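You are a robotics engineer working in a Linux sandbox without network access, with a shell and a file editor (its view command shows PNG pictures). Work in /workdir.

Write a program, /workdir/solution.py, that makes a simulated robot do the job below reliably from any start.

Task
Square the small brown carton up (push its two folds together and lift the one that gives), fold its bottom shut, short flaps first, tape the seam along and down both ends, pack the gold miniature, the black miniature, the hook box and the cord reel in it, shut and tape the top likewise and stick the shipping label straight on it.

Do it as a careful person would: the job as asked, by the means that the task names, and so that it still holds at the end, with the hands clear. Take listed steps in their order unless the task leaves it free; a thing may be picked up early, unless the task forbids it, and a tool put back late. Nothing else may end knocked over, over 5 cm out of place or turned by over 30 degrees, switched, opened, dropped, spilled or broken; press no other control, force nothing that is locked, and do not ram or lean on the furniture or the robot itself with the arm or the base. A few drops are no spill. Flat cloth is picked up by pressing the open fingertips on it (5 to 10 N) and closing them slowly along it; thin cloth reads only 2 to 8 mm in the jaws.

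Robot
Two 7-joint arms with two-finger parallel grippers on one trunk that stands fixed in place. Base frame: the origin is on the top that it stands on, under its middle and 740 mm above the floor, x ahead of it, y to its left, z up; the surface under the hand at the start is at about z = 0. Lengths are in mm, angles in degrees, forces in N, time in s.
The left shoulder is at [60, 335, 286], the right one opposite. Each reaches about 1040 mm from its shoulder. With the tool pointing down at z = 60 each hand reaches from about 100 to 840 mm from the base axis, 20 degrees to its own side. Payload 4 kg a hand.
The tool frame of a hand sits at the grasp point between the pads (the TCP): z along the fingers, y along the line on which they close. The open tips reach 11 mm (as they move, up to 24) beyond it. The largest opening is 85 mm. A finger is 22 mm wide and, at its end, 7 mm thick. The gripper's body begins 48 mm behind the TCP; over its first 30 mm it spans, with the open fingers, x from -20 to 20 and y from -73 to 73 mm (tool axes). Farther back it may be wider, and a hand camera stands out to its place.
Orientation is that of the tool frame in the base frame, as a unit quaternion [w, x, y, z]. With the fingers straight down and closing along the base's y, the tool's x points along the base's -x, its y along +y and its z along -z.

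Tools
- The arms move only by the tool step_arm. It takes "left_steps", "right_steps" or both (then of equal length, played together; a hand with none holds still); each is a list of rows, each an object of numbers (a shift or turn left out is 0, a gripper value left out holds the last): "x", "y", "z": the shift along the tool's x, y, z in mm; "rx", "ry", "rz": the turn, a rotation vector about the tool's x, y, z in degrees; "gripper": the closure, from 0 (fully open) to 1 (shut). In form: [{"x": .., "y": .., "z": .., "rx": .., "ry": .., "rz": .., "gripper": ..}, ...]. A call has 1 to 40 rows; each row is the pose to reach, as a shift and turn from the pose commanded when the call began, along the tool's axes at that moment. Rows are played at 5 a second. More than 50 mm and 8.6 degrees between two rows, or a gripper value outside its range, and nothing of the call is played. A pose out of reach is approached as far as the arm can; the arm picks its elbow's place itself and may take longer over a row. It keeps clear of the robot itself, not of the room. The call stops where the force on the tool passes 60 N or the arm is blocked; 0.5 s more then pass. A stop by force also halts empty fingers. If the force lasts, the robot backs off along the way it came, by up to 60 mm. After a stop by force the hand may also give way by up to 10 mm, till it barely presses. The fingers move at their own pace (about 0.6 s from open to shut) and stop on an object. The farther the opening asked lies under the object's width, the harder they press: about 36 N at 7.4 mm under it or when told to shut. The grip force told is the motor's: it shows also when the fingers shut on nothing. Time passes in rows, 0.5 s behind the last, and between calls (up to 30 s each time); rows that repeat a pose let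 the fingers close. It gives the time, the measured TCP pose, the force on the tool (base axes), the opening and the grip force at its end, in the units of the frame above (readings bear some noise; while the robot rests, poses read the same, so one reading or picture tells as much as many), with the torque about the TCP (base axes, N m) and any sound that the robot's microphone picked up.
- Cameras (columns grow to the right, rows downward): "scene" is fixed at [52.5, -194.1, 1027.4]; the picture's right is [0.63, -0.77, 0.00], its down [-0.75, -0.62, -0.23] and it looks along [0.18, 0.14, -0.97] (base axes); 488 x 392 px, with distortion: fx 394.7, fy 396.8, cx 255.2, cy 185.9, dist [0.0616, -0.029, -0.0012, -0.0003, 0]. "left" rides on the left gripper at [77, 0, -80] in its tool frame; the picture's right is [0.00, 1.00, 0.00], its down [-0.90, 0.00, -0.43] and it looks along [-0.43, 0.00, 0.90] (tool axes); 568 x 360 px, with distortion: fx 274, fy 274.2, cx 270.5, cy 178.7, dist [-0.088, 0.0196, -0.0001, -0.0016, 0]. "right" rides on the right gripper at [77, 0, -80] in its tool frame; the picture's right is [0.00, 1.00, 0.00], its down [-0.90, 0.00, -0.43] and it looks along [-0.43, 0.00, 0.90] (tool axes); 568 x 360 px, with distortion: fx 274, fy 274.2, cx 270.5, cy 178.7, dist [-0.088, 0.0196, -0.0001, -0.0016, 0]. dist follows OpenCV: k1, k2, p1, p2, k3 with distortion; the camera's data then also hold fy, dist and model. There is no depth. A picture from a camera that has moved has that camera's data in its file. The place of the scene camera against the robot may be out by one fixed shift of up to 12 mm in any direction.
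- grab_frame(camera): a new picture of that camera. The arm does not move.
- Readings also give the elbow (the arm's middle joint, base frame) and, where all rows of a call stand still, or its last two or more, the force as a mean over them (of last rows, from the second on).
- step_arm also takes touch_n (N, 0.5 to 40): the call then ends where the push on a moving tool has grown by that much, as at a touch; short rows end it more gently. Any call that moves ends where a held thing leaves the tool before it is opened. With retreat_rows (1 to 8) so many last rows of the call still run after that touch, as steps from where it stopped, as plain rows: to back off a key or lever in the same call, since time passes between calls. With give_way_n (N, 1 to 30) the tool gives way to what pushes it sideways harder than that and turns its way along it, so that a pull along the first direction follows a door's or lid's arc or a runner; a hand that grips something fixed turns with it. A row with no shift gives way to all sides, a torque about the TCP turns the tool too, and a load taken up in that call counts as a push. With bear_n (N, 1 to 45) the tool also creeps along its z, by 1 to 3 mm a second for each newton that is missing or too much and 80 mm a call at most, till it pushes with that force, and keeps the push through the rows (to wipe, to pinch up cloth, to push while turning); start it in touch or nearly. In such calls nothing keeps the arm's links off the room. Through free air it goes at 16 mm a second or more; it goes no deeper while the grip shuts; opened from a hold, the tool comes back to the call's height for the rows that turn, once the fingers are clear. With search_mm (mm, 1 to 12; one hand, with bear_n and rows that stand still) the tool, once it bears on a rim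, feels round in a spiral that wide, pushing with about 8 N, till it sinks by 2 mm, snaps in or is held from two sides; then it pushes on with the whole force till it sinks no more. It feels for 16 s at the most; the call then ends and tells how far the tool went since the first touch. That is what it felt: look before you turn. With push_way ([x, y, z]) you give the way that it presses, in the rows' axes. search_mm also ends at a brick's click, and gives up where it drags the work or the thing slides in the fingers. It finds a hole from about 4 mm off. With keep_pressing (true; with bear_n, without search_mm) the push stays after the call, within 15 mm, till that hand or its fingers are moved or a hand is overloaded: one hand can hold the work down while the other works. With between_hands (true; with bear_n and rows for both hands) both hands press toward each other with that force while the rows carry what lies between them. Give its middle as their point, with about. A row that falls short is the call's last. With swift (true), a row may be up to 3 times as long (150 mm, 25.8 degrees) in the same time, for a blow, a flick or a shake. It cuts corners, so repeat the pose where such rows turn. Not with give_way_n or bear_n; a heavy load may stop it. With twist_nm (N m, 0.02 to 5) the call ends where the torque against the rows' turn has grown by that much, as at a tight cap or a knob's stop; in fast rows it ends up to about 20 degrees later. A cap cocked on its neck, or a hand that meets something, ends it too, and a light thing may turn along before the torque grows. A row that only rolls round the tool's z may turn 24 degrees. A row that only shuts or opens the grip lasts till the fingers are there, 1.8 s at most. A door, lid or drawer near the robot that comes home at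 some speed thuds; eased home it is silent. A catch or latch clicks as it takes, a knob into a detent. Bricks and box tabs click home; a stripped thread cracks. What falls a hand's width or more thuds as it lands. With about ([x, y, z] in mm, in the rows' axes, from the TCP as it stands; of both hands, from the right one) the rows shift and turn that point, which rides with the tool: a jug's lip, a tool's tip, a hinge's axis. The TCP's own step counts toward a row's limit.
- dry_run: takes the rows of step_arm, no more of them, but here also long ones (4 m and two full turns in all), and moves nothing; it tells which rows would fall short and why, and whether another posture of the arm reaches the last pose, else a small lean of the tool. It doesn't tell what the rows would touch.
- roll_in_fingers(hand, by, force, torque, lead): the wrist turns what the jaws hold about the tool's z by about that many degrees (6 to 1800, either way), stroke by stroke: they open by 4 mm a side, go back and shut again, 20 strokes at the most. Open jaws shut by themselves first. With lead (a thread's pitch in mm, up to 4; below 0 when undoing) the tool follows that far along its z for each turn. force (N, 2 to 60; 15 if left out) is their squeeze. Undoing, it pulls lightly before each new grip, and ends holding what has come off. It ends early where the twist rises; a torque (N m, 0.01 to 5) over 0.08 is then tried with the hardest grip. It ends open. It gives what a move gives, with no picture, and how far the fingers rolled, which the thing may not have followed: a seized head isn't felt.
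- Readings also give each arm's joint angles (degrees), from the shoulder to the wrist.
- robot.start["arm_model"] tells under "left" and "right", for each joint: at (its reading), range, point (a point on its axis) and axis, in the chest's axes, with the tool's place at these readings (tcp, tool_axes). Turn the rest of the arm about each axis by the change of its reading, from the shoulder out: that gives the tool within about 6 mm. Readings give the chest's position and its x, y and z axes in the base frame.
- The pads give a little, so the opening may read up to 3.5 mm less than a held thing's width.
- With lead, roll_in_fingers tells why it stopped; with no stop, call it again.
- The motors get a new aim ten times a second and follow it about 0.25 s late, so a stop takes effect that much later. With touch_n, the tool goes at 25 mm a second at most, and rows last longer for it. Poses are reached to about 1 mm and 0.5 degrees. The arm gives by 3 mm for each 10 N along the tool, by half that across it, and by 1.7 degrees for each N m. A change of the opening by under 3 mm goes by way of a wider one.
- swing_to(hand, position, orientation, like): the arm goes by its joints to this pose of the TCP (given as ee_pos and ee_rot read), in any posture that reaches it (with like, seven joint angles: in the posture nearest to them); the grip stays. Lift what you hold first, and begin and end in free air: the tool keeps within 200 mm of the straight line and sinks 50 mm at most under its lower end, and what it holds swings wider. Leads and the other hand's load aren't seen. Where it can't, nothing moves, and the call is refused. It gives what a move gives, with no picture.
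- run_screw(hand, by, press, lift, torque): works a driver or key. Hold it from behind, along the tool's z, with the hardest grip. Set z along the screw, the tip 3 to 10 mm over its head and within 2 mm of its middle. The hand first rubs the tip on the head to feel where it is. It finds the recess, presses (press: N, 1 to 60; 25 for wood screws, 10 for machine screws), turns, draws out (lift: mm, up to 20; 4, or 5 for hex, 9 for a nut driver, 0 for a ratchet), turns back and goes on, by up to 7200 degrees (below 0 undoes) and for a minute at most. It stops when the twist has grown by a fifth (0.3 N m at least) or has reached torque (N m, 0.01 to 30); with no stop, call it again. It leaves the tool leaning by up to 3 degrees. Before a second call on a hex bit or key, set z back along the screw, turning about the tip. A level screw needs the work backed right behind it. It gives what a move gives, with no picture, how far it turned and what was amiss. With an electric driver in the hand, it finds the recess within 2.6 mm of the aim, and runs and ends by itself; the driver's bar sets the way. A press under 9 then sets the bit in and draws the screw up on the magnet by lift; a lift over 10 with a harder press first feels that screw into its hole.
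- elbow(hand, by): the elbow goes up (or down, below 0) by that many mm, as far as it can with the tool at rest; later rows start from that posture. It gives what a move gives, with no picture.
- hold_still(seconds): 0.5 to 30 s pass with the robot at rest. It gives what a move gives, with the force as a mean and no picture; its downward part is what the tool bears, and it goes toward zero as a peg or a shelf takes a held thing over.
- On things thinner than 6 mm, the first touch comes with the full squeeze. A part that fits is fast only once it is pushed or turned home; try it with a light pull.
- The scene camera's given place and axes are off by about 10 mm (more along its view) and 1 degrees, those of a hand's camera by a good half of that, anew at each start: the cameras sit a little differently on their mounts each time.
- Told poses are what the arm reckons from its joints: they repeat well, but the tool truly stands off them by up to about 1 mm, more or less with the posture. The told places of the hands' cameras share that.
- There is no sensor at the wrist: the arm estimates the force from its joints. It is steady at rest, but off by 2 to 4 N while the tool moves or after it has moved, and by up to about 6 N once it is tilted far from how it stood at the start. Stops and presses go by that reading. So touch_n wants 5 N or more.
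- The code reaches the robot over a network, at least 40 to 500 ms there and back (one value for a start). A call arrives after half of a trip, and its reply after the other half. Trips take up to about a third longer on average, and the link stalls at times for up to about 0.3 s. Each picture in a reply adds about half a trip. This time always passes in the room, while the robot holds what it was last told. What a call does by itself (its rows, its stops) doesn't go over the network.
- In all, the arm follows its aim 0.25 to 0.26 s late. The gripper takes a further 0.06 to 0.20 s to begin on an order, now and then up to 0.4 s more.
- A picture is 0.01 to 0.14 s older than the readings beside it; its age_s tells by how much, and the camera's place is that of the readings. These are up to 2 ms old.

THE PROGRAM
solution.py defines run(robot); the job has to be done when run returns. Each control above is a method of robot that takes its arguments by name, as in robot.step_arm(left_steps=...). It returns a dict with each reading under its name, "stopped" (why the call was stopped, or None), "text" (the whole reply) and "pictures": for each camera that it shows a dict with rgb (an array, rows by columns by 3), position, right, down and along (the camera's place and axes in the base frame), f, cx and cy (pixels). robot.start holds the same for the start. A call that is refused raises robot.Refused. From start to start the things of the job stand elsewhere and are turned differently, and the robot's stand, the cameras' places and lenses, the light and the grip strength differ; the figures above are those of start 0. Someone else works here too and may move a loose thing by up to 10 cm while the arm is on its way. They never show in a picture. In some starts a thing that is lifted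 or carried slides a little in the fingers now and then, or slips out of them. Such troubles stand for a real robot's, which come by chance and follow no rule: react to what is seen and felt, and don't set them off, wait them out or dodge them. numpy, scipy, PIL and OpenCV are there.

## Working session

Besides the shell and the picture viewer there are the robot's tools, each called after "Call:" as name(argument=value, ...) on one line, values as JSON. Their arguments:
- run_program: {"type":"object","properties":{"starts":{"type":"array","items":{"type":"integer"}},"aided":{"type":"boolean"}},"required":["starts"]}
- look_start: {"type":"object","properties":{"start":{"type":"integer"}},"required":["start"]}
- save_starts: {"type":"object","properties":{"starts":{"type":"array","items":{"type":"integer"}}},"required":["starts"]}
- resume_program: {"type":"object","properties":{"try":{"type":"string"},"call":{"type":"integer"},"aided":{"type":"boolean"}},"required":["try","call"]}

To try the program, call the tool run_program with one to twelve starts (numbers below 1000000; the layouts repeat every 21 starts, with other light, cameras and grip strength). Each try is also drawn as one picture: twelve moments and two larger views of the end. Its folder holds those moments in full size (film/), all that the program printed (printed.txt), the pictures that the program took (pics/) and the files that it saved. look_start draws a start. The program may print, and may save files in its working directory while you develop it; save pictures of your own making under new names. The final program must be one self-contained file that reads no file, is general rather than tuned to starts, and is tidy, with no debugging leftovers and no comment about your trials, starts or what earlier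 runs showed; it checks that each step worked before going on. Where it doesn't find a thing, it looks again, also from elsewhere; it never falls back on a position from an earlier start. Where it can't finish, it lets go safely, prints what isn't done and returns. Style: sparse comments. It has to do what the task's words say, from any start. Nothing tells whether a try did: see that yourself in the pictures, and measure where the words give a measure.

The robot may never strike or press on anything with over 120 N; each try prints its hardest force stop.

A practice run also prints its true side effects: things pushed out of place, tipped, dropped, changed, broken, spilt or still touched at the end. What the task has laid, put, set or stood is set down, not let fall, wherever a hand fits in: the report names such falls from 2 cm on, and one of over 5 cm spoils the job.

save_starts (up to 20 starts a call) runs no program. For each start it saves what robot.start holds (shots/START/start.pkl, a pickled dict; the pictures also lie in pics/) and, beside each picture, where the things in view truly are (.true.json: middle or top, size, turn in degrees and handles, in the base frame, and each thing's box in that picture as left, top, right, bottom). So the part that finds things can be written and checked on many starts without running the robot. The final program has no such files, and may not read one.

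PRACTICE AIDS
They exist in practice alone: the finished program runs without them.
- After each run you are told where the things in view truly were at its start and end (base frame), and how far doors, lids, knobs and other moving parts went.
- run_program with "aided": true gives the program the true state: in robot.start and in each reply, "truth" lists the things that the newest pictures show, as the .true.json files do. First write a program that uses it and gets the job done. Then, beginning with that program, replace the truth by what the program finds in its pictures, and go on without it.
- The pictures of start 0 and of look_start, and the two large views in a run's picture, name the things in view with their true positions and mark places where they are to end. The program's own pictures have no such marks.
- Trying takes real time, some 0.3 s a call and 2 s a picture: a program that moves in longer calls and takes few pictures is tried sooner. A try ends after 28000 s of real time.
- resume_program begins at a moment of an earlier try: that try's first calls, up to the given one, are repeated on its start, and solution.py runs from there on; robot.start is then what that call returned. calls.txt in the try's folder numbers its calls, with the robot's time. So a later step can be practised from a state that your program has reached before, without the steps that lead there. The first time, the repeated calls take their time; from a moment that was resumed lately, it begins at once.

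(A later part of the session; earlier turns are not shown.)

```bash
cd /workdir; sed -n 1,340p src/p5.py
```

```text
# ---------------------------------------------------------------- the job

class Job:
    def __init__(self, robot):
        self.rig = Rig(robot)
        self.flat = self.rise = self.box = self.gun = self.label = None
        self.on_gun, self.items, self.packed = ON_GUN, {}, {}

    def steps(self):
        return [('look round', self.survey), ('square the carton up', self.square), ('stand it up', self.stand),
                ('shut and tape the bottom', lambda: self.seal(WALLS + FLAP)), ('turn it over', self.turn_over),
                ('pack it', self.pack), ('shut and tape the top', lambda: self.seal(WALLS)),
                ('stick the label on', self.stick_label)]

    def park(self, hand):
        if np.linalg.norm(self.rig.pose(hand)[0] - PARK[hand][0]) > 10:
            self.rig.travel(hand, PARK[hand])

    # ---- finding things

    def seek(self, what, finder, hand, near, radius, views=()):
        """Calls finder(views, near, radius), with more views from elsewhere until it finds the thing."""
        views = list(views)
        found = finder(views, near, radius) if views else None
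        for x, y, z in ((90, 0, 400), (150, -110, 370), (150, 110, 370), (-20, -90, 430), (-20, 90, 430), (230, 0, 340)):
            if found:
                return found
            eyes = [V(near[0] + x + more, near[1] + y, z) for more in (0, 70, 140)]
            if view := self.rig.look_from(hand, eyes, ground(near)):
                views.append(view)
                found = finder(views, near, radius + 100) if len(views) > 1 else None
        if not found:
            raise Trouble(f"the {what} wasn't found")
        return found

    def approach(self, what, finder, thing, hovers, period=180):
        """Brings the hands over a thing, following it if it has been moved, and returns where it is."""
        for _ in range(4):
            poses = hovers(thing)
            for hand, (pose, swivel) in poses.items():
                self.rig.travel(hand, pose, swivel)
            views = [self.rig.look_past_fingers(hand) for hand in poses]
            seen = finder(views, thing.c, 12)
            if seen and seen.off(thing, period) < 9:
                return thing
            thing = self.seek(what, finder, list(poses)[-1], thing.c, 30)
            self.note(what, thing)
        raise Trouble(f"the {what} doesn't stay in one place")

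    def note(self, name, thing):
        """Keeps where a thing is, and the room that it takes."""
        blocks = [thing]
        if name == 'label':
            self.label = thing
            self.rig.things['feeder'] = [thing.part(30, 0, (110, 116, LABEL_Z), -LABEL_Z)]
        elif name == 'tape gun':
            self.gun = thing
            blocks = [Block(thing.at(*HUB[:2]), yaw, (106, 44, 58)) for yaw in range(0, 180, 45)]
            blocks += [thing.part(112, -25, (84, 76, 56)), thing.part(-85, -17, (138, 24, 46))]
        elif name in ITEMS:
            self.items[name] = thing
        self.rig.things[name] = blocks

    def survey(self):
        rig = self.rig
        rig.things = {'unknown': [Block((350, -100, 0), 0, (800, 1100, 105)), Block((620, -150, 0), 0, (260, 700, 265))]}
        views = {h: [rig.view(h, rig.last['pictures'][h])] for h in HANDS}
        rig.move(*[rig.aim[h] + (85,) for h in HANDS])
        for hand in HANDS:
            self.park(other(hand))
            for eye, target, up in SURVEY[hand]:
                if view := rig.look_from(hand, [V(*eye), V(*eye) + 50 * Z], V(*target), [up]):
                    views[hand].append(view)
        left, right = views['left'], views['right']
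        points = calibrate(left + right, list(rig.mounts.values()))
        for hand in HANDS:
            rig.table[hand] = table_colour(views[hand])
            for view in views[hand]:
                view.sort_colours(rig.table[hand])
        self.flat = self.seek('carton', find_flat, 'right', V(150, -180), 190, left + right)
        self.note('carton', self.flat)
        self.note('label', self.seek('label', find_label, 'right', V(330, -330), 170, right))
        self.note('tape gun', self.seek('tape gun', find_gun, 'right', V(160, -500), 170, right))
        for name in ('cord reel', 'gold miniature', 'hook box', 'black miniature'):
            self.note(name, self.seek(name, self.item_finder(name), 'left', V(260, 200), 270, left))
        middle = np.mean([item.c for item in self.items.values()], axis=0)
        self.note('board', self.seek('board', find_board, 'left', middle, 90, left))
        if leaflet := find_leaflet(points):
            rig.things['leaflet'] = leaflet
            del rig.things['unknown']
        else:
            rig.things['leaflet'] = rig.things.pop('unknown')[1:]

    def work_place(self):
        feeder = self.rig.things['feeder'][0].corners()
        x, y = np.clip(self.label.corners()[:, 0].min() - 30, 228, 243), np.clip(feeder[:, 1].max() + 138, -100, -45)
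        return Block((x, y, 0), 0, self.box.size)

    def item_finder(self, name, lies=None):
        others = [item for key, item in self.items.items() if key != name]
        lies = lies or [(ITEMS[name][1], BOARD[2])]
        return lambda views, near, radius: find_item(views, name, near, radius, others, lies)

    def view_box(self, hand):
        eyes = [self.box.at(x, SIDE[hand] * y, z) for x, y, z in ((165, 260, 380), (150, 250, 440), (130, 300, 400), (60, 280, 420))]
        return self.rig.look_from(hand, eyes, self.box.at(z=70))

    def view_top(self):
        top = self.box.size[2]
        eyes = [self.box.at(x, y, top + z) for x, y, z in ((0, -230, 270), (0, -260, 250), (40, -290, 290), (70, -290, 230))]
        return self.rig.look_from('right', eyes, self.box.at(z=top - 40))

    def locate(self, shut, hands=HANDS):
        """Finds the standing carton again and returns the views of it."""
        views = [self.view_box(hand) for hand in hands] + [shut and self.view_top()]
        views = list(filter(None, views))
        self.box = self.seek('carton', lambda views, near, radius: find_box(views, self.box, shut, radius),
                             hands[-1], self.box.c, 20, views)
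        self.note('carton', self.box)
        return views

    def set_height(self, height):
        self.box = self.box.part(0, 0, TUBE[:2] + (height,))
        self.note('carton', self.box)

    # ---- squaring and standing up

    def measure_flat(self):
        flat = self.flat
        views = [self.rig.look_from(h, [flat.c + V(x, SIDE[h] * y, z) for x, y, z in ((130, 170, 400), (190, 190, 380), (190, 140, 440))],
                                    flat.at(20, 60 * SIDE[h])) for h in HANDS]
        self.flat = self.seek('carton', find_flat, 'right', flat.c, 120, filter(None, views))
        self.note('carton', self.flat)

    def hover_over_flat(self, *poses):
        """Whether the carton is still in its place once the hands are over it."""
        rig = self.rig
        poses = [shifted(pose, 130 * Z) for pose in poses]
        for hand, pose in zip(HANDS, poses):
            rig.travel(hand, pose)
        rig.move(*poses, hold=1)
        seen = find_flat([rig.look(hand) for hand in HANDS], self.flat.c, 20)
        return seen is not None and seen.off(self.flat) < 16

    def slide(self, goal):
        """Pushes the flat carton over the bench with the left hand's open fingertips on its top."""
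        rig, flat = self.rig, self.flat

        def on_top(at, z):
            return at.put(touching(V(35, 20, z), DOWN, Z, 85))

        self.park('right')
        if self.hover_over_flat(on_top(flat, 0)):
            rig.move(on_top(flat, 25), v=25)
            rig.move(on_top(flat, 6), v=4, hold=2)
            way = [between(flat, goal, k) for k in np.linspace(0, 1.05 + 3 / goal.off(flat), int(goal.off(flat) / 8) + 3)]
            rig.move([on_top(at, 6) for at in way[1:]] + [on_top(way[-2], 14), on_top(goal, 110)])
            self.flat = goal
        self.measure_flat()

    def make_room(self):
        """Returns how to square the carton up, having pushed it to where that can begin."""
        rise, room = plan_rise(self.flat, self.rig.things)
        for _ in range(3):
            if rise.place(0).off(self.flat) < 25:
                now, left = plan_rise(self.flat, self.rig.things, rise)
                if left > min(room - 2, 9):
                    return now
            self.slide(rise.place(0))
        return plan_rise(self.flat, self.rig.things, rise)[0]

    def lift_fold(self, rise):
        """Pushes the two folds together and lifts the left one a little. Returns whether it came."""
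        rig, place = self.rig, rise.place(0)
        left, right = rise.beside()
        rig.move(shifted(left, 20 * Z), shifted(right, 20 * Z), v=25)
        felt = rig.move(shifted(left, 8 * Z), right, v=4, touch_n=10)
        if felt:
            rig.move(shifted(left, -10 * Z), v=2, touch_n=6)
            rise.z = 4 + rig.pose('left')[0][2] - left[0][2]
            felt = rise.z < 7.5
        if felt:
            rig.move(rise.lifting(215, rise.z), rise.stopping(-205), within=place, v=4)
            felt = not rig.move(rise.lifting(185, rise.z), within=place, v=2, touch_n=8)
        if felt:
            rise.fold = (rig.pose('left')[0] - place.put(rise.lifting(0, rise.z))[0]) @ place.R[:, 1]
            rig.move(*rise.hands(0), v=3, hold=2)
            rig.both([rise.hands(a) for a in range(2, 9, 2)], hold=2)
            if self.squeeze(place) > 6:
                return True
        rig.move(*[[shifted(rig.aim[h], place.R @ V(0, y * SIDE[h], z)) for y, z in ((10, 0), (10, 130))] for h in HANDS], v=20)
        return False

    def square(self):
        rig = self.rig
        for _ in range(4):
            rise = self.make_room()
            if self.hover_over_flat(*rise.beside()) and self.lift_fold(rise):
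                break
            self.measure_flat()
        else:
            raise Trouble("the carton's fold didn't rise")
        rig.both([rise.hands(a) for a in np.r_[9:27, 28:51:1.5]], v=12, hold=2)
        if self.squeeze(rise.place(50)) < 1.5:
            raise Trouble("the carton fell flat again")
        rig.both([rise.hands(a) for a in range(52, 91, 2)], v=12, hold=2)
        rig.move(right=rise.leaving())
        # Bent well past square, the creases no longer pull the standing carton flat.
        rig.move([rise.hands(a)[0] for a in range(93, 130, 3)], hold=2)
        rig.move([rise.hands(a)[0] for a in range(126, 89, -3)], hold=2)
        self.rise = rise
        self.note('carton', rise.tube())

    def squeeze(self, at):
        """How far what is between the hands pushes them apart."""
        return (self.rig.give('left') - self.rig.give('right')) @ at.R[:, 1]

    def stand(self):
        """Stands the tube on its top flaps and carries it to the work place."""
        rig, rise, tube, half = self.rig, self.rise, self.rise.tube(), 97
        across = tube.R[:, 1]
        rig.move(right=rise.clamping(113, 0, half + 25)[1])
        rig.move(right=rise.clamping(113, 0, half + 2)[1], v=8)
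        # The lying tube would fall flat, so the left hand turns on the fingertip that holds it.
        (p, R), (goal, turned, _), tilt = rig.aim['left'], rise.clamping(113, 0, half)[0], rot(tube.R[:, 0], -5)
        pad = V(0, 22.5 * np.sign(LIFT[1, 1]), 21)
        way = [(p + (R - Q) @ pad, Q) for Q in (slerp(R, tilt @ turned, k) for k in np.linspace(0, 1, 11)[1:])]
        rig.move(way + [(goal + 13 * across + 15 * Z, tilt @ turned), (goal, turned, 85)], v=15, hold=2)
        rig.move(*rise.clamping(113, 0, half - 4), v=3, hold=2)
        self.check_squeeze(tube)
        turn = [(119 + 146 * np.sin(np.radians(a)) + 113 * np.cos(np.radians(a)), a) for a in range(0, 91, 6)]
        rig.both([rise.clamping(z, a, half - 4) for z, a in turn + [(156, 90)]], v=20, hold=1)
        self.check_squeeze(tube)
        rig.move(*rise.clamping(143, 90, half - 4), v=3, hold=2)
        left, right = rise.clamping(146, 90, half + 20)
        rig.move(left, right, v=5)
        rig.move(shifted(left, 30 * across + 190 * Z), shifted(right, 190 * Z - 10 * across))
        self.box = Block(tube.c, tube.yaw + 90, TUBE)
        self.note('carton', self.box)
        self.carry(self.work_place())

    def carry(self, goal):
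        """Takes the open carton by its long flaps and sets it down at goal."""
        rig, box = self.rig, self.box

        def on_flaps(at, z, width):
            return [at.put((V(95 * s, 0, box.size[2] - 11 + z), frame(-Z, -s * Y), width)) for s in (1, -1)]

        for hand, pose in zip(HANDS, on_flaps(box, 65, 68)):
            rig.travel(hand, pose)
        rig.move(*on_flaps(box, 65, 68), hold=1)
        rig.move(*on_flaps(box, 0, 68), v=20)
        rig.move(*on_flaps(box, 0, 0), hold=3)
        if min(rig.width(h) for h in HANDS) < 1:
            raise Trouble("the carton's flaps weren't caught")
        rig.both([on_flaps(between(box, goal, k), 15, 0) for k in np.linspace(0, 1, 15)] + [on_flaps(goal, 0, 0)], v=10, hold=2)
        rig.move(*on_flaps(goal, 0, 42), hold=2)
        rig.move(*on_flaps(goal, 65, 42), v=25)
        self.box = goal
        self.note('carton', self.box)
        self.locate(False)

    def check_squeeze(self, at):
        if self.squeeze(at) < 2:
            raise Trouble("the carton isn't between the hands")

    # ---- shutting and taping

    def fold_short_flaps(self, top):
        """Ends with the left hand's open fingers holding both down."""
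        rig, box = self.rig, self.box

        def flap(s, angle, gap=0):
            return on_flap(V(25, 110 * s, top - 3), s * Y, angle, frame(V(-.2, -.62 * s, -1), s * Y), 58, gap)

        def holding(y, z):
            return touching(V(-25, y, top + z), frame(V(.176, 0, -1), X), Z, 85)

        hover = [shifted(flap(s, 0, 25), 80 * Z) for s in (1, -1)]
        for hand, pose in zip(HANDS, hover):
            rig.travel(hand, box.put(pose))
        rig.move(*hover, within=box, hold=2)
        rig.move(flap(1, 0, 20), flap(-1, 0, 20), within=box, v=20)
        rig.both([(flap(1, a), flap(-1, a)) for a in range(0, 96, 5)], within=box, v=8, hold=2)
        rig.move([flap(1, a) for a in range(90, 30, -10)] + [shifted(flap(1, 40), 95 * Z)], within=box)
        rig.travel('left', box.put(holding(30, 130)))
        rig.move(holding(30, 60), within=box, v=20, hold=1)
        rig.move([holding(67.5 - 58 * np.sin(a), 58 * np.cos(a) - 2) for a in np.radians(range(35, 101, 5))], within=box, v=10, hold=2)
        rig.move(right=[shifted(flap(-1, 95), by) for by in (V(0, -40, 50), V(30, -70, 150))], within=box)
        return [holding(10, 20), holding(20, 130)]

    def fold_long_flaps(self, top, withdraw):
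        """Ends with the left hand's open fingers astride the seam."""
        rig, box = self.rig, self.box
        R = frame(V(.34, -.34, -.87), Z)

        def far(angle, gap=0, lean=.78):
            return on_flap(V(95, -78, top), X, angle, frame(V(-lean, 0, -1), -Y), 58, gap)

        def near(angle, gap=0):
            return on_flap(V(-95, -80, top), -X, angle, R, 62, gap)

        def astride(width, z):
            return touching(V(0, -49, top + z) - unit(X + Y) * (85 - width) / 2, R, Z, width)

        rig.travel('right', box.put(shifted(far(0, 25, .5), 70 * Z)))
        rig.move(right=[shifted(far(0, 25, .5), 70 * Z), far(0, 20)], within=box, v=20)
        rig.move(right=[far(a) for a in range(0, 91, 5)] + [far(90, -4)], within=box, v=8, hold=2)
        if withdraw:
            rig.move(withdraw, within=box, v=25)
        else:
            rig.travel('left', box.put(shifted(near(0, 25), 70 * Z)))
        rig.move([shifted(near(0, 25), 70 * Z), near(0, 20)], within=box, v=25)
        rig.move([near(a) for a in range(0, 91, 5)], within=box, v=8, hold=2)
        rig.move([astride(width, 6) for width in (15, 30, 45, 60, 72, 85)] + [astride(85, -2)], within=box, v=6, hold=2)
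        rig.move(right=[shifted(far(90), by) for by in (V(25, 0, 30), V(50, -80, 130))], within=box)
        self.set_height(top)

    def gun_pose(self, gun):
        """The right hand's pose that gives the held gun this pose."""
        return gun[0] + gun[1] @ self.on_gun[0], gun[1] @ self.on_gun[1]

    def fetch_gun(self):
        rig = self.rig
        self.on_gun = ON_GUN

        def hand(gun, z):
            return self.gun_pose((gun.at(z=GUN_Z + z), gun.R))

        def within_reach(gun):
            """The gun as the shutting fingers will turn it, if the wrist has to keep farther from the shoulder."""
            turned = [Block(gun.at(*ON_GUN[0]) - rot(Z, gun.yaw + turn) @ ON_GUN[0], gun.yaw + turn, gun.size) for turn in range(0, 25, 3)]
            return max(turned, key=lambda at: min([posture('right', *hand(at, z), -35)[1] for z in (0, 40, 160)] + [4]))

        self.park('right')
        gun = self.approach('tape gun', find_gun, self.gun, lambda at: {'right': (hand(within_reach(at), 160), -35)}, 360)
        gun = self.gun = within_reach(gun)
        rig.move(right=hand(gun, 55) + (55,), v=25)
```

```bash
cd /workdir; sed -n 340,670p src/p5.py
```

```text
        rig.move(right=hand(gun, 55) + (55,), v=25)
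        if not rig.move(right=hand(gun, 0), v=5, touch_n=12) or not 17 < rig.grip('right', 0) < 27:
            raise Trouble("the tape gun's handle wasn't caught")
        self.hub = hub_in_hand(rig.look('right'), rig.pose('right'))
        rig.load['right'] = gun_balls(*ON_GUN)
        del rig.things['tape gun']
        rig.move(right=hand(gun, 160), v=25)
        self.park('right')

    def stow_gun(self):
        rig = self.rig

        def hand(z):
            return self.gun_pose((self.gun.at(z=GUN_Z + z), self.gun.R))

        self.park('right')
        rig.travel('right', hand(160), -35)
        rig.move(right=hand(15), v=25)
        rig.move(right=hand(-1), v=3, hold=2)
        rig.load['right'] = NOTHING
        rig.grip('right', 55)
        rig.move(right=hand(160), v=25)
        self.note('tape gun', self.gun)
        self.park('right')

    def follow_gun(self):
        """Allows for how the gun has slid in the fingers."""
        rig = self.rig
        now = hub_in_hand(rig.look('right'), rig.pose('right'))
        if now is not None and self.hub is not None:
            slide = now - self.hub
            back = rot(Y, -slide[3])
            self.on_gun = ON_GUN[0] - back @ slide[:3], back @ ON_GUN[1]
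            rig.load['right'] = gun_balls(*self.on_gun)

    def tape(self, top):
        """Runs the gun up the left end, along the seam and down the right end, and cuts."""
        rig, box = self.rig, self.box

        def gun(y, z, steep):
            return self.gun_pose(gun_at(y, top + z, steep))

        def press(y, z, steep, give):
            """Moves the roller in from y until the end wall pushes it back by give; returns its aim."""
            side = np.sign(y)
            for _ in range(8):
                rig.move(right=gun(y, z, steep), within=box, v=3, hold=2)
                missing = give - side * rig.give('right', (ROLLER - self.on_gun[0]) @ self.on_gun[1]) @ box.R[:, 1]
                if missing < .7:
                    return y
                y -= side * min(1.2 * missing, 5)
            raise Trouble("the tape gun didn't meet the carton")

        def holding(z):
            return touching(V(0, 80, top + z), frame(V(0, -.3, -1), Y), Z, 85)

        rig.travel('right', box.put(gun(TUBE[1] / 2 + 50, 30, 82)), -40 if top > 150 else -20)
        self.follow_gun()
        astride = shifted(rig.aim['left'], -4 * Z)
        rig.move(astride, box.put(gun(TUBE[1] / 2 + 28, -52, 82)), v=20)
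        start = press(TUBE[1] / 2 + 8, -52, 82, 9)
        end = start - TUBE[1]
        rig.move(right=[gun(start, -12, 82), gun(start + 2, -5, 82)], within=box, v=6)
        corner = [gun(start - 1 + 9 * np.cos(a), 9 * np.sin(a) - 2, 82) for a in np.radians([22, 45, 67, 90])]
        rig.move(right=corner + [gun(start - 14, 7, 80), gun(start - 29, 7, 78)], within=box, v=4, hold=1)
        rig.move([shifted(astride, box.R @ by) for by in (V(-20, 0, 40), V(-100, -10, 70), V(-115, 100, 115), V(-80, 230, 160))])
        rig.move(right=[gun(40, 7, 70), gun(-40, 7, 55), gun(end + 19, 7, 40)], within=box, v=8, hold=1)
        rig.travel('left', box.put(holding(90)))
        rig.move([holding(40), holding(10)], within=box, v=15)
        rig.move(holding(-8), within=box, v=4, hold=2)
        # A flap may overhang the wall, and the roller would wedge on it.
        corner = [gun(end - y, z, 20) for y, z in ((2, 9), (8, 7), (13, 3), (16, -4), (16, -18))]
        rig.move(right=[gun(end + 8, 8, 22)] + corner, within=box, v=4, w=4)
        end = press(end - 11, -22, 20, 5)
        rig.move(right=gun(end, -58, 20), within=box, v=4, hold=1)
        rig.move(right=[gun(end - 1, -56, 50), gun(end - 3, -56, 58)], within=box, w=3.5, hold=2)
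        rig.move(right=[gun(end - 33, -45, 58), gun(end - 53, 0, 60)], within=box, v=10)
        rig.move([holding(40), holding(130)], within=box)

    def seal(self, top):
        self.fold_long_flaps(top, self.fold_short_flaps(top))
        self.locate(True, ['right'])
        self.fetch_gun()
        self.tape(top)
        self.stow_gun()
        views = self.locate(True)
        self.tabs = [tape_on_end(views, self.box, s) for s in (1, -1)]

    # ---- turning over and packing

    def set_aslant(self):
        """Moves the carton, between two fingertips, to where the right arm has room to turn it over."""
        rig, box = self.rig, self.box
        goal = Block((262, self.work_place().c[1], 0), 15, box.size)

        def hands(at, z, gap):
            return [at.put(touching(V(0, s * (TUBE[1] / 2 + gap), z), frame(V(-.45, -.45 * s, -1), s * Y), s * Y)) for s in (1, -1)]

        for hand, pose in zip(HANDS, hands(box, 235, 25)):
            rig.travel(hand, pose)
        rig.move(*hands(box, 235, 25), hold=2)
        rig.move(*hands(box, 150, 22), v=25)
        rig.move(*hands(box, 150, 2), v=8)
        rig.move(*hands(box, 150, -4), v=3, hold=2)
        self.check_squeeze(box)
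        rig.both([hands(between(box, goal, k), 158, -4) for k in np.linspace(0, 1, 9)] + [hands(goal, 149, -4)], v=6, hold=2)
        rig.move(*hands(goal, 149, 15), v=5)
        rig.move(*hands(goal, 235, 25), v=25)
        self.box = goal
        self.note('carton', goal)

    def turn_over(self):
        """The right hand's open fingers turn the carton about the left hand's fingertips."""
        self.set_aslant()
        rig, box = self.rig, self.box
        middle, half = box.size[2] / 2, TUBE[1] / 2

        def hands(z, angle, pitch, gap):
            Q = rot(Y, angle)
            return (box.put(touching(z * Z + Q @ (12.5 * Z) + (half + gap) * Y, frame(V(-.55, -.45, -1), Y), Y)),
                    box.put(rolling(z * Z + Q @ (19.5 * Z) - (half + gap) * Y, rot(X, -pitch) @ Q @ frame(Y, -Z), -Y, 85)))

        hover = [shifted(pose, 110 * Z) for pose in hands(middle, 0, 35, 25)]
        for hand, pose in zip(HANDS, hover):
            rig.travel(hand, pose)
        rig.move(*hover, hold=2)
        rig.move(*hands(middle, 0, 35, 25), v=25)
        rig.move(*hands(middle, 0, 35, 2), v=8)
        rig.move(*hands(middle, 0, 35, -4), v=3, hold=2)
        self.check_squeeze(box)
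        way = [hands(middle + (175 - middle) * k, 0, 35 * (1 - k), -4) for k in np.linspace(0, 1, 9)[1:]]
        way += [hands(175, angle, 0, -4) for angle in range(6, 181, 6)]
        way += [hands(175 + (middle - 167) * k, 180, 33 * k, -4) for k in np.linspace(0, 1, 9)[1:]]
        rig.both(way, hold=1)
        self.check_squeeze(box)
        rig.move(*hands(middle - 1, 180, 33, -4), v=3, hold=2)
        left, right = hands(middle, 180, 33, 15)
        rig.move(left, right, v=4)
        rig.move(shifted(left, 170 * Z), shifted(right, box.R @ V(0, -40, 45)), v=25)
        self.set_height(WALLS + FLAP)
        self.carry(self.work_place())

    def grasp(self, name, failed):
        """The best way to pick the thing up: hand, the thing turned to suit it, the hand's tilt and the elbow's swivel."""
        rig, item = self.rig, self.items[name]
        length, width, height = item.size
        ways = [Block(item.c, item.yaw + turn, item.size) for turn in range(0, 360, 30 if length == width else 180)]
        ways += [Block(item.c, item.yaw + turn, (width, length, height)) for turn in (90, 270) if width < length < 72]
        blocks = [b for key, thing in rig.things.items() for b in thing if key not in (name, 'board')] + ROOM
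        options = []
        for hand, way, tilt, swivel in product(HANDS, ways, (0, -20, 20), (0, -20, 20)):
            p, R = way.put(holding(way.size, tilt))
            (q, margin), (_, above) = (posture(hand, p - back * R[:, 2], R, swivel) for back in (0, 120))
            if min(margin, above) > 5 and all(np.abs(q - old).max() > 15 for old in failed):
                A, rest = arm_balls(hand, q, 85), arm_balls(other(hand), posture(other(hand), *PARK[other(hand)])[0], 85)
                near = arm_balls(hand, q, min(way.size[1] + 22, 85))
                room = min([block_gap(near, b) for b in blocks] + [ball_gap(A, np.vstack([rest, COLUMNS[other(hand)]])) - 40,
                           ball_gap(A, MAST) - 20, ball_gap(A[:-14], np.vstack([A[-7:], COLUMNS[hand]])) - 25])
                effort = (.2 * abs(q[6] - rig.joints(hand)[6]) + abs(swivel) - 20 * SIDE[hand] + abs(tilt) * (2 + height / 40)
                          + 2 * (way.size[1] - width))
                options += [(8 * min(room, 15) + 4 * min(margin, above, 15) - effort, q, hand, way, tilt, swivel)] * bool(room > 0)
        if not options:
            raise Trouble(f'neither hand can get at the {name}')
        return max(options, key=lambda o: o[0])[1:]

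    def pick(self, name, failed):
        """Lifts the thing; returns the hand, the thing as that holds it and the hand's tilt."""
        rig = self.rig
        q, hand, item, tilt, swivel = self.grasp(name, failed)
        width, known = item.size[1], self.items[name]

        def above(back):
            p, R = item.put(holding(item.size, tilt))
            return p - back * R[:, 2], R

        self.park(other(hand))
        rig.travel(hand, above(120), swivel)
        seen = self.item_finder(name, [(known.size, known.c[2])])([rig.look_past_fingers(hand)], known.c, 12)
        if not seen or np.linalg.norm(seen.c - known.c) > 12:
            raise Slipped(f"the {name} isn't where it was")
        item = Block(seen.c, item.yaw + wrap(seen.yaw - known.yaw, 180) * (item.size[0] != width), item.size)
        failed.append(q)
        try:
            rig.go(hand, above(40) + (min(width + 22, 85),), v=25, hold=1)
            caught = rig.go(hand, above(0), v=5, touch_n=10) and abs(rig.grip(hand, width - 9) - width + 1) <= 4
        except Trouble:
            caught = False
        if not caught:
            rig.grip(hand, min(width + 22, 85))
            rig.go(hand, above(120))
            raise Slipped(f"the {name} wasn't caught")
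        failed.pop()
        del rig.things[name]
        p, R = above(0)
        rig.load[hand] = np.array([(*(item.at(x, 0, width / 2) - p) @ R, width * .6) for x in np.linspace(-.5, .5, 5) * abs(item.size[0] - width)])
        rig.go(hand, [(p + 15 * Z, R), above(120)], v=30)
        return hand, item, tilt

    def pack_one(self, name, failed):
        rig = self.rig
        hand, item, tilt = self.pick(name, failed)
        width = item.size[1]
        spot, lean = packing_place(name, item.size, tilt, list(self.packed.values()))
        p, R = self.box.put(spot.put((holding(item.size, tilt)[0], holding(item.size, lean)[1])))
        rig.travel(hand, (p + (WALLS + FLAP + 40 - spot.c[2]) * Z, R))
        rig.go(hand, (p + (22 + abs(tilt - lean)) * Z, R), v=25)
        rig.go(hand, (p - 1.5 * Z, R), v=3, touch_n=8)
        if rig.width(hand) < width - 5:
            raise Slipped(f'the {name} slipped out of the {hand} hand')
        rig.load[hand] = NOTHING
        rig.grip(hand, min(width + 8, 85))
        rig.go(hand, [(p + 45 * Z, R), (self.box.at(spot.c[0] / 2, spot.c[1], 260), R)], v=25)
        self.packed[name] = spot
        del self.items[name]

    def find_again(self, name, near):
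        """Looks for a thing that has been moved or has fallen, in the carton too."""
        self.rig.things.pop(name, None)
        lies = list(product(ways_to_lie(name), (0, BOARD[2])))
        item = self.seek(name, self.item_finder(name, lies), 'left', near, 120)
        if self.box.distance(item.at(z=20)) < 0:
            self.packed[name] = Block((item.c - self.box.c) @ self.box.R, item.yaw - self.box.yaw, item.size)
            del self.items[name]
        else:
            self.note(name, item)

    def pack(self):
        rig = self.rig
        for name in ITEMS:
            failed = []
            for _ in range(6):
                if name in self.packed:
                    break
                try:
                    self.pack_one(name, failed)
                except Slipped as slip:
                    print(slip)
                    near = self.items[name].c
                    for hand in HANDS:
                        if len(rig.load[hand]):
                            near, rig.load[hand] = (near + rig.pose(hand)[0]) / 2, NOTHING
                            rig.go(hand, (ground(rig.aim[hand][0], 290), rig.aim[hand][1]))
                        rig.grip(hand, 85)
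                    self.park('right')
                    self.find_again(name, near)
            if name not in self.packed:
                raise Trouble(f"the {name} couldn't be packed")
        self.locate(False)

    # ---- the label

    def peel_label(self):
        """Lifts the label's loose end on one finger, pinches it and draws the label off the feeder."""
        rig, label = self.rig, self.label

        def edge(x, z, width, y=0):
            return pinching(V(x - LABEL[0] / 2, y, z), width)

        rig.travel('right', (V(380, -560, 330), DOWN))
        rig.travel('left', label.put(edge(0, 120, 30, 70)))
        rig.move([edge(0, 100, 30, 70), edge(-14, 25, 30, 10), edge(-12, -2, 30)], within=label, v=25, hold=1)
        rig.move([edge(0, 0, 30), edge(3, 8, 30), edge(10, 20, 30)], within=label, v=3, hold=1)
        rig.move([edge(10, 20, width) for width in (24, 18, 12, 6, 0)], within=label, hold=3)
        rig.move([edge(x, z, 0) for x, z in ((14, 30), (25, 55), (35, 85), (40, 115), (40, 170))], within=label, v=5, hold=2)

    def fetch_label(self, goal):
        """Brings the label over its place and returns how it has slid in the fingers."""
        rig = self.rig
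        self.note('label', self.seek('label', find_label, 'right', self.label.c, 20))
        for _ in range(3):
            self.peel_label()
            rig.move(pinching(laying(0, 50), 0), within=goal, v=15, w=4, hold=3)
            for eye in ((250, 30, 230), (240, 90, 270), (200, 130, 310)):
                view = rig.look_from('right', [goal.at(*eye)], goal.at(25, 0, 100))
                slide = view and label_in_hand(view, Block(goal.at(*laying(0, 50)), goal.yaw, LABEL))
                if slide is not None:
                    return slide[:3] + 5 * X
            view = rig.look_from('right', [self.label.c + V(x, -120, 300) for x in (0, 60)], self.label.c)
            left_behind = view and find_label([view], self.label.c, 30)
            if not left_behind:
                return np.zeros(3)
            self.note('label', left_behind)
        raise Trouble("the label didn't come off the feeder")

    def lay_label(self, goal, slide):
        """Sets the label's free end down and rolls it on; the right hand holds it while the left comes unstuck."""
        rig = self.rig
        rig.move(pinching(laying(0, 8), 0, slide), within=goal, v=10, w=3, hold=3)
        rig.move([pinching(laying(lying), 0, slide) for lying in (0, 45, 78)], within=goal, v=4, hold=2)
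        rig.travel('right', goal.put(rubbing(20, 0, 90)))
        rig.move(right=[rubbing(20, 0, 40), rubbing(20, 0, 10)], within=goal, v=15)
        rig.move(right=rubbing(20, 0, -4), within=goal, v=3, hold=2)
        loose = pinching(laying(78), 20, slide)
        rig.move(loose, within=goal, hold=3)
        rig.move([shifted(loose, by) for by in (V(-25, 0, -2), V(-70, 0, 5))], within=goal, v=4, hold=1)
        rig.move(shifted(loose, V(-110, 0, 110)), rubbing(45, 0, 30), within=goal)

    def rub_label(self, goal):
        """Strokes the label down toward the left hand, which backs the carton."""
        rig, box = self.rig, self.box

        def backing(gap, z):
            return touching(V(-30, TUBE[1] / 2 + gap, z), frame(V(-.42, -.45, -1), Y), Y, 85)

        rig.travel('left', box.put(backing(25, 190)))
        rig.move([backing(25, 190), backing(20, 70)], within=box, v=25)
        rig.move(backing(1, 70), within=box, v=5)
        for y in (0, -19, 19, -36, 36):
            rig.move(right=[rubbing(48, y, 8), rubbing(48, y, -4), rubbing(-54, y, -4), rubbing(-54, y, 8)], within=goal, v=12)
        rig.move([box.put(backing(20, 70)), box.put(backing(30, 200))], goal.put(rubbing(20, 0, 130)), v=25)

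    def stick_label(self):
        goal = Block(self.box.at(-47, 0, WALLS), self.box.yaw - 90, LABEL)
        self.lay_label(goal, self.fetch_label(goal))
        self.rub_label(goal)
        self.park('left')
        views = self.locate(True, ['right'])
        if not find_label(views, goal.c, 30, WALLS + 1):
            raise Trouble("the label wasn't seen on the carton")


def run(robot):
    job = Job(robot)
    steps = job.steps()
    for k, (_, step) in enumerate(steps):
        try:
            step()
        except Trouble as trouble:
            print(f"Stopped: {trouble}. Not done: {', '.join(name for name, _ in steps[k:])}.")
            return
```

```bash
cd /workdir; cat src/p2.py; cat dev/build.py dev/post.py dev/lg.sh dev/pic.py
```

```text
# ---------------------------------------------------------------- the things

FLAT, TUBE = (293, 406, 12), (197, 228, 291)
WALLS, FLAP = 105, 94
LABEL, LABEL_Z = (114, 91, 1), 75
BOARD = (130, 270, 11)
HUB, ROLLER = V(36, 9, 24), V(141.5, -50.5, 0)
GUN_Z = 29
ON_GUN = V(-52, -17, 0), frame(V(1, 0, -1), X)
ITEMS = {'gold miniature': ('yellow', (105, 24, 80)), 'black miniature': ('dark', (105, 24, 80)),
         'hook box': ('yellow', (70, 45, 26)), 'cord reel': ('blue', (52, 52, 37))}


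def best_fit(views, parts, places, least):
    fits = [fit(views, parts, c, yaw) + (score,) for c, yaw, score in places]
    fits = [f for f in fits if f[2] >= least]
    return max(fits, key=lambda f: f[2] + f[3]) if fits else None


def find_flat(views, near, radius):
    places = search(views, 'card', FLAT, 9, near, radius, range(-88, 90, 4), 'table')[:2]
    found = best_fit(views, [(oblong(*FLAT[:2]), 0, FLAT[2], 'card', 'table')], places, .35)
    return found and Block(found[0], wrap(found[1], 180), FLAT)


def find_label(views, near, radius, z=LABEL_Z):
    places = search(views, 'white', LABEL, z, near, radius, range(-90, 90, 5), 'table')
    found = best_fit(views, [(oblong(*LABEL[:2]), z, z, 'white', None)], places, .7)
    return found and Block(ground(found[0], z), wrap(found[1], 180), LABEL)


def find_gun(views, near, radius):
    top = GUN_Z + HUB[2]
    places = []
    for hub, _, score in search(views, 'red', (58, 58), top, near, radius + 40, [0, 45])[:2]:
        for handle, _, more in search(views, 'red', (120, 20), GUN_Z + 14, hub, 150, range(0, 180, 4)):
            if abs(np.linalg.norm(hub - handle) - 128) < 25:
                yaw = heading(hub - handle) - 11.7
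                places.append((hub - rot(Z, yaw) @ ground(HUB), yaw, score + more))
    parts = [(circle(37, *HUB[:2]), top, top, 'red', None), (oblong(124, 20.5, -90, -17), GUN_Z - 14, GUN_Z + 14, 'red', None)]
    found = best_fit(views, parts, places, .55)
    return found and Block(found[0], wrap(found[1]), (307, 125, 58))


def find_board(views, near, radius):
    places = search(views, 'card', BOARD, BOARD[2], near, radius, range(0, 180, 4), 'table')[:2]
    found = best_fit(views, [(oblong(*BOARD[:2]), 0, BOARD[2], 'card', 'table')], places, .35)
    return found and Block(found[0], found[1], BOARD)


def find_leaflet(points):
    """The leaflet, which leans back by 30 degrees, as a stack of blocks, from the features on its front."""
    P = points[(points[:, 0] > 400) & (points[:, 2] > 12) & (points[:, 2] < 265)]
    foot = P[:, 0] - .577 * P[:, 2]
    tries = [(np.abs(foot - x - k * P[:, 1]) < 6, x, k) for x in range(380, 600, 4) for k in np.arange(-.4, .4, .02)]
    on, x, k = max(tries, key=lambda t: t[0].sum())
    if on.sum() < 25:
        return None
    k, x = np.polyfit(P[on, 1], foot[on], 1)
    ends = np.percentile(P[on, 1], [1, 99])
    front = Block((x + k * ends.mean(), ends.mean(), 0), -np.degrees(np.arctan(k)), (0, 0, 0))
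    length = max(440, 820 - np.ptp(ends))
    return [front.part(96 + 13 * n, 0, (192 - 26 * n, length, 45), 45 * n) for n in range(6)]


def find_item(views, name, near, radius, others, lies):
    """lies: pairs of a size, as the thing may lie, and the height of what it may lie on."""
    colour, results = ITEMS[name][0], []
    for size, z in lies:
        upright_reel = name == 'cord reel' and size[2] < 40
        places = search(views, colour, (46, 46) if upright_reel else size, z + size[2], near, radius,
                        [0, 45] if upright_reel else range(0, 180, 6))
        places = [p for p in places if all(b.distance(ground(p[0], z + size[2] / 2)) > 8 for b in others)]
        part = (circle(26), z + 37, z + 37) if upright_reel else (oblong(*size[:2]), z, z + size[2])
        found = best_fit(views, [part + (colour, None)], places, .3)
        if found:
            results.append((found[2] + found[3], Block(ground(found[0], z), found[1], size)))
    return max(results, key=lambda r: r[0])[1] if results else None


def find_box(views, guess, shut, radius):
    """The standing carton near where it should be. Flaps may be bent, so its walls count most."""
    top = guess.size[2]
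    if shut:
        low, high, edges = top - WALLS, top, ('inner', 'top', 'foot') if top == WALLS else ('inner', 'top')
    else:
        low, high, edges = 0, top - FLAP - 5, ('inner', 'foot')
    parts = [(oblong(*TUBE[:2]), low, high, 'card', 'any')]
    shifts = np.linspace(-radius, radius, int(radius / 20) + 2)
    fits = [fit(views, parts, guess.at(x, y), guess.yaw, (14, 7, 3), edges) for x, y in [(0, 0)] + list(product(shifts, shifts))]
    c, yaw, share = max(fits, key=lambda f: f[2])
    return Block(c, yaw, guess.size) if share >= .45 else None


def tape_on_end(views, box, side):
    """How much more orange the upper middle of an end wall is than the card beside it."""
    x, z = np.meshgrid([-10, 0, 10, -60, -45, 45, 60], box.size[2] - np.arange(10, 33, 4))
    P = box.c + np.stack([x, 0 * x + side * TUBE[1] / 2, z], -1) @ box.R.T
    view = max(views, key=lambda v: side * unit(v.pose()[0] - P[0, 0]) @ box.R[:, 1])
    red, blue = (view.sample(tint, view.pixels(P)) for tint in view.tint)
    orange = red - blue
    return np.median(orange[:, :3], 1) - np.median(orange[:, 3:], 1)


def hub_in_hand(view, tool):
    """Shift (x, y, z) and pitch of the tape gun against the way in which it should lie in the hand."""
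    G = tool[1] @ ON_GUN[1].T
    rim = np.c_[circle(37.5, *HUB[:2]), np.full(24, HUB[2])]

    def moved(P, x):
        return tool[0] + ((P - ON_GUN[0]) @ rot(Y, x[3]).T + x[:3]) @ G.T

    x = np.zeros(4)
    for span in (30, 12, 6, 6):
        P = moved(rim, x)
        at, normal, ok, seen = find_edges(view, 'red', None, P, unit(np.roll(P, 1, 0) - np.roll(P, -1, 0)), P.mean(0), span)
        if ok.sum() < 8:
            return None
        across = at[:, None] + np.arange(-6, 6.1, .5)[:, None] * normal[:, None]
        at = across[range(len(at)), view.sample(view.logs().sum(2), across).argmin(1)]  # the dark groove round the hub
        x = least_squares(lambda y: np.r_[((view.pixels(moved(rim, y)) - at) * normal).sum(1)[ok], y * (.05, .05, 2, 1.5)], x, loss='cauchy', f_scale=span / 4).x
    return x


def label_in_hand(view, at):
    """Shift along and across, turn and droop of a label that should hang from at along its x, or None."""
    P, D = contour(oblong(*LABEL[:2], LABEL[0] / 2), 0, 0, 999 * Z + 50 * X, ['top'])
    P, D = P[P[:, 0] > 8], D[P[:, 0] > 8]

    def moved(P, x):
        return at.at() + (P @ rot(Z, x[2]).T + ground(x)) @ (at.R @ rot(Y, 59 + x[3])).T

    def misses(x):
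        return ((view.pixels(moved(P, x)) - edge) * normal).sum(1)[ok]

    x = np.zeros(4)
    for span in (25, 12, 6, 3):
        edge, normal, ok, seen = find_edges(view, 'paper', 'any', moved(P, x), moved(P + D, x) - moved(P, x), moved(P, x).mean(0), span)
        if ok.sum() < 20:
            return None
        x = least_squares(lambda y: np.r_[misses(y), y * (.1, .05, .1, .1)], x, loss='cauchy', f_scale=span / 4).x
    return x if (np.abs(misses(x)) < 1.5).sum() > .5 * seen.sum() else None
"""build.py [final | dev [run_dir step]] [extra.py]"""
import sys, glob, base64, os
src = ''.join(open(f).read() for f in sorted(glob.glob('/workdir/src/p?.py')))
a = sys.argv[1:]
if a[0] != 'final':
    src += open('/workdir/dev/post.py').read()
    if len(a) > 2 and not a[1].endswith('.py'):
        d = glob.glob(f'/workdir/runs/{a[1]}*')[0]; f = glob.glob(f'{d}/state_{a[2]}_*.pkl')[0]
        print(os.path.basename(d), 'call', f.split('_')[-1][:-4])
        src += f"\nSTATE = {base64.b64encode(open(f, 'rb').read())!r}\nFIRST = {a[2]!r}\n"
    if a[-1].endswith('.py'): src += open(a[-1]).read()
open('/workdir/solution.py', 'w').write(src)


# ================= development harness
import pickle, base64, traceback, sys, time as _time
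np.set_printoptions(precision=1, suppress=True, linewidth=200)
STATE = FIRST = None; LAST = None; SIM = globals().get('SIM', False)
_log = open('log.txt', 'w')
def log(*a):
    _log.write(' '.join(' '.join(str(x).split()).replace('[ ', '[').replace(' ]', ']') for x in a) + '\n'); _log.flush()
def _truth(r):
    out = []
    for t in r.get('truth', []):
        nm = t['name']
        if nm.startswith('small brown'):
            nm = nm[19:]
            if nm == 'inside': out.append(f"in{t['top']}/{t['yaw']}")
            elif nm == '' and 'yaw' in t: out.append(f"body{t['centre']}/{t['yaw']}/{t.get('tilt')}")
            elif nm == 'left wall': out.append(f"W={t['now']:.0f}")
            elif 'flap' in nm and abs(t['now']) > 2.5: out.append(f"{nm[0]}{nm.split()[1][0].upper()}={t['now']:.0f}")
        elif 'centre' in t and 'yaw' in t:
            k = (tuple(t['centre']), t['yaw'], t.get('tilt'))
            if _seen.get(nm) != k: out.append(f"{nm}{t['centre']}/{t['yaw']}/{t.get('tilt')}"); _seen[nm] = k
    s = ' '.join(sorted(out)).replace('.0', '').replace(', ', ',')
    if s and s != _seen.get(0): log('      T', s)
    _seen[0] = s
_seen = {}
class Spy:
    def __init__(s, r): s.r, s.start, s.Refused, s.n = r, r.start, r.Refused, 0
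    def __getattr__(s, name):
        def call(**k):
            s.n += 1
            try: r = getattr(s.r, name)(**k)
            except s.Refused as e: log(s.n, 'REFUSED', name, e); raise
            if name == 'grab_frame': log(s.n, 'picture', k['camera']); _truth(r)
            for line in r.get('text', '').split('\n'):
                if 'short' in line or 'reach' in line: log(s.n, 'SHORT', line[-200:])
            if r.get('sound'): log(s.n, 'SOUND', r['sound'])
            if r.get('stopped') and 'changed by' not in r['stopped']: log(s.n, 'STOP', r['stopped'][:110], *[(h[0], r[h + '_ee_pos'], r[h + '_force']) for h in HANDS])
            return r
        return call
def _where():
    f = sys._getframe(2)
    while f and type(f.f_locals.get('self')).__name__ != 'Job': f = f.f_back
    return f'{f.f_code.co_name}:{f.f_lineno}' if f else ''
def _show(rig, h, tag):
    l = rig.last
    log(rig.robot.n, f"{l['time']:.0f}s", tag, h[0], np.round(rig.pose(h)[0]).astype(int), 'd', rig.give(h), 'F', np.round(l[h + '_force']).astype(int), 'w', round(rig.width(h), 1), *(['g', rig.give(h, (ROLLER - ON_GUN[0]) @ ON_GUN[1])] if 'tape' in tag and h == 'right' or 'press' in tag else []), *(['q', np.round(rig.joints(h)).astype(int)] if 'travel' in tag else []))
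_move, _travel, _note = Rig.move, Rig.travel, Job.note
def move(rig, left=None, right=None, **k):
    w = _where()
    if SIM: rig.robot.r.tag = w
    try: r = _move(rig, left, right, **k)
    finally:
        for h, x in zip(HANDS, (left, right)):
            if x is not None: _show(rig, h, w + (' TOUCH' if rig.last['stopped'] else ''))
        _truth(rig.last)
    return r
def travel(rig, h, *a):
    w = _where()
    if SIM: rig.robot.r.tag = w + '*'
    try: _travel(rig, h, *a)
    finally: _show(rig, h, w + ' travel')
def note(job, name, b): log('   note', name, b.c, round(b.yaw, 1), b.size); _note(job, name, b)
Rig.move, Rig.travel, Job.note = move, travel, note
def _tell(name, show=lambda r: r):
    f = globals()[name]
    def g(*a, **k):
        r = f(*a, **k); log('   =', name, *([r.c, round(r.yaw, 1), r.size, 'q', _Q[-1:]] if isinstance(r, Block) else [show(r)])); return r
    globals()[name] = g
_Q = []; _fit = fit
def fit(*a, **k):
    r = _fit(*a, **k); _Q.append(round(float(r[2]), 2)); return r
for _n in ('find_flat', 'find_label', 'find_gun', 'find_item', 'find_box', 'hub_in_hand', 'label_in_hand'): _tell(_n)
_tell('tape_on_end', lambda r: r * 100); _tell('plan_rise', lambda r: f'{r[0].knots[0]} {r[0].knots[3]} {r[1]:.1f}')
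_tell('calibrate', len)
def _flat(x):
    if isinstance(x, Block): return ('Block', x.c, x.yaw, x.size)
    if isinstance(x, Rise): return ('Rise', x.x, x.fold, x.z)
    if isinstance(x, dict): return {k: _flat(v) for k, v in x.items()}
    return [_flat(v) for v in x] if isinstance(x, list) else x
def _unflat(x):
    if isinstance(x, tuple) and len(x) == 4 and isinstance(x[0], str) and x[0] == 'Block': return Block(*x[1:])
    if isinstance(x, tuple) and len(x) == 4 and isinstance(x[0], str) and x[0] == 'Rise':
        r = Rise(x[1]); r.fold, r.z = x[2:]; return r
    if isinstance(x, dict): return {k: _unflat(v) for k, v in x.items()}
    return [_unflat(v) for v in x] if isinstance(x, list) else x
def save(job, name):
    if not SIM:
        pickle.dump((_flat({k: v for k, v in vars(job).items() if k != 'rig'}), _flat({k: v for k, v in vars(job.rig).items() if k not in ('robot', 'random', 'last')}), {k: v for k, v in job.rig.last.items() if k not in ('pictures', 'truth')}, job.rig.robot.n), open(f'state_{name}_{job.rig.robot.n}.pkl', 'wb'))
def load(robot):
    spy = Spy(robot)
    if not STATE: return Job(spy)
    a, b, last, spy.n = pickle.loads(base64.b64decode(STATE))
    if 'left_ee_pos' not in robot.start: spy.start = last
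    job = Job(spy); vars(job).update(_unflat(a)); vars(job.rig).update(_unflat(b)); return job
def _saving(name):
    f = getattr(Job, name)
    def g(job, *a): save(job, name + ''.join(str(x) for x in a if isinstance(x, int))); return f(job, *a)
    setattr(Job, name, g)
_saving('tape')
def run(robot):
    job = load(robot); _truth(robot.start)
    try:
        if 'custom' in globals(): return custom(job, job.rig)
        for k, (name, step) in list(enumerate(job.steps()))[int(FIRST or 0):LAST]:
            log('==', k, name); save(job, k); step()
        log('== finished'); save(job, 'end')
    except Trouble as e: log('TROUBLE', e); print('TROUBLE', e); SIM or robot.grab_frame(camera='scene')
    except Exception: log(traceback.format_exc()); print(traceback.format_exc()[-600:])
#!/bin/bash
# lg.sh [run prefix] [from pattern] [width] : compact log without travel lines
d=$(ls -d /workdir/runs/${1}* | head -1); echo $d
awk -v p="${2:-.}" '$0 ~ p {on=1} on' $d/log.txt | grep -v " travel \| picture \|   note\|^note" | sed -E 's/^([0-9]+) [0-9]+s /\1 /; s/ d \[-?0\.[0-9]? -?0\.[0-9]? -?0\.[0-9]?\]//; s/\. / /g; s/\.\]/]/g; s/ w (0\.0|85\.[0-9]|84\.8)//; s/ [a-z][BT]=(90|89)//g; s/red tape gun/gun/; s/ in\[[^ ]*//; s/ F \[-?[0-2] -?[0-2] -?[0-3]\]//; s/ miniature//g' | awk '/^T/{if($0==last)next; last=$0} {print}' | cut -c1-${3:-130}
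import sys, json, glob, os, time, pickle; sys.path.insert(0, "/workdir/dev")
exec(open('/workdir/dev/data.py').read())
exec(''.join(open(f'/workdir/src/{p}.py').read() for p in ('p3', 'p4', 'p5')))
def state(run, name='*'):
    fs = sorted(glob.glob(f'/workdir/runs/{run}*/state_{name}_*.pkl'), key=lambda f: int(f.split('_')[-1][:-4]))
    return pickle.load(open(fs[-1], 'rb'))
def pics(run, pat='t'): return sorted(glob.glob(f'/workdir/runs/{run}*/pics/*{pat}.png'))
def view(f, st, width=85):
    v = load(f, st[1]['mounts']); v.hidden[:] = 0
    b = placed(hand_balls(width)[:19], *v.tool); b[:, 3] += 4; v.hide(np.vstack([b, MAST + (0, 0, 0, 4)] + [c + (0, 0, 0, 7) for c in COLUMNS.values()]))
    v.sort_colours(st[1]['table'][v.hand]); return v
```

```bash
cd /workdir; for s in 21 3 4 14; do d=$(ls -d runs/063_start$s); echo == $d; grep -n "plan_rise\|REFUSED\|hover_over\|TROUBLE" $d/log.txt | cut -c1-220 | tail -12; done
```

```text
== runs/063_start21
83:= plan_rise [154.9 -143.4 -12.6] [206.6 -118.9 -15.9] 6.2
85:55 146s hover_over_flat:1166 travel l [193 -132 141] d [-0.5 -0.1 -0.1] F [-1 0 0] w 85.1 q [74 33 0 94 0 53 -62]
86:56 147s hover_over_flat:1167 l [193 -131 141] d [-0.3 0.1 0.3] F [-1 0 0] w 85.1
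100:= plan_rise [155.7 -141.9 -14.5] [204.7 -118.7 -16.5] 7.9
101:66 165s hover_over_flat:1166 travel l [225 47 160] d [0.3 0.5 -0.1] F [-2 0 -1] w 85.1 q [44 10 -3 131 -26 33 -11]
102:67 REFUSED swing_to it found no way there; nothing moved
103:70 REFUSED swing_to it found no way there; nothing moved
104:72 REFUSED swing_to it found no way there; nothing moved
105:74 REFUSED swing_to it found no way there; nothing moved
106:76 REFUSED swing_to it found no way there; nothing moved
107:76 177s hover_over_flat:1166 travel r [149 -372 225] d [0.1 -0.3 -0.2] F [-1 2 0] w 85.1 q [-16 10 4 127 2 80 -86]
108:TROUBLE the right arm found no way
== runs/063_start3
69:43 124s hover_over_flat:1167 l [177 -177 141] d [0.1 0.3 -0.3] F [1 -1 1] w 85.1
85:54 140s hover_over_flat:1166 travel l [178 -178 141] d [-0.1 -0.4 -0.2] F [1 0 0] w 85.1 q [76 38 -1 85 0 58 -53]
86:55 142s hover_over_flat:1167 l [178 -178 141] d [-0.2 -0.5 -0.3] F [1 0 1] w 85.1
99:= plan_rise [138.3 -181.6 -24.2] [181.5 -160.7 -20.9] 5.1
100:65 160s hover_over_flat:1166 travel l [227 -3 160] d [-0.3 0.3 0.] F [0 -1 1] w 85.1 q [50 16 -2 122 -24 37 -8]
101:66 REFUSED swing_to it found no way there; nothing moved
102:69 REFUSED swing_to it found no way there; nothing moved
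103:70 REFUSED swing_to it found no way there; nothing moved
104:72 REFUSED swing_to it found no way there; nothing moved
105:74 REFUSED swing_to it found no way there; nothing moved
106:74 171s hover_over_flat:1166 travel r [198 -402 120] d [0.2 0.1 -0.1] F [0 0 -2] w 85.1 q [-39 30 -6 125 -1 62 -84]
107:TROUBLE the right arm found no way
== runs/063_start4
69:= plan_rise [157.2 -156.3 -7.3] [234.9 -161.7 -11.7] 5.1
71:42 117s hover_over_flat:1166 travel l [194 -141 141] d [-0.7 -0.2 -0.1] F [1 0 2] w 85.2 q [73 34 -1 92 1 54 -67]
72:43 118s hover_over_flat:1167 l [194 -141 141] d [-0.4 0.1 0.3] F [1 0 1] w 85.2
88:= plan_rise [158.9 -150.7 -9.1] [234.8 -161.7 -11.7] 8.4
89:53 133s hover_over_flat:1166 travel l [204 44 160] d [0.5 -0.2 0.1] F [1 1 0] w 85.2 q [49 8 -2 134 -26 30 -21]
90:54 REFUSED swing_to it found no way there; nothing moved
91:57 REFUSED swing_to it found no way there; nothing moved
92:59 REFUSED swing_to it found no way there; nothing moved
93:61 REFUSED swing_to it found no way there; nothing moved
94:63 REFUSED swing_to it found no way there; nothing moved
95:63 143s hover_over_flat:1166 travel r [152 -377 224] d [0. -0.3 -0.3] F [-1 2 -1] w 85.2 q [-14 12 2 126 4 81 -85]
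96:TROUBLE the right arm found no way
== runs/063_start14
49:= plan_rise [141.5 -127.1 -8.8] [248.1 -115.4 -14.3] 2.8
51:30 111s hover_over_flat:1166 travel l [173 -132 141] d [-0.2 -0.4 0.1] F [1 1 1] w 85.2 q [76 32 -1 95 1 53 -63]
52:31 112s hover_over_flat:1167 l [173 -132 141] d [-0.1 -0.3 0.1] F [0 0 0] w 85.2
67:= plan_rise [140.5 -131.9 -9.5] [251.2 -114.8 -13.6] 2.9
68:41 131s hover_over_flat:1166 travel l [206 59 159] d [0.5 -0.2 -0.5] F [-1 -1 0] w 85.2 q [48 7 0 135 -26 30 -18]
69:43 REFUSED swing_to it found no way there; nothing moved
70:45 REFUSED swing_to it found no way there; nothing moved
71:46 REFUSED swing_to it found no way there; nothing moved
72:47 REFUSED swing_to it found no way there; nothing moved
73:48 REFUSED swing_to it found no way there; nothing moved
74:48 138s hover_over_flat:1166 travel r [175 -341 186] d [-0.1 -0.1 -0.3] F [1 1 1] w 85.2 q [-14 12 -1 131 -3 69 -62]
75:TROUBLE the right arm found no way
```

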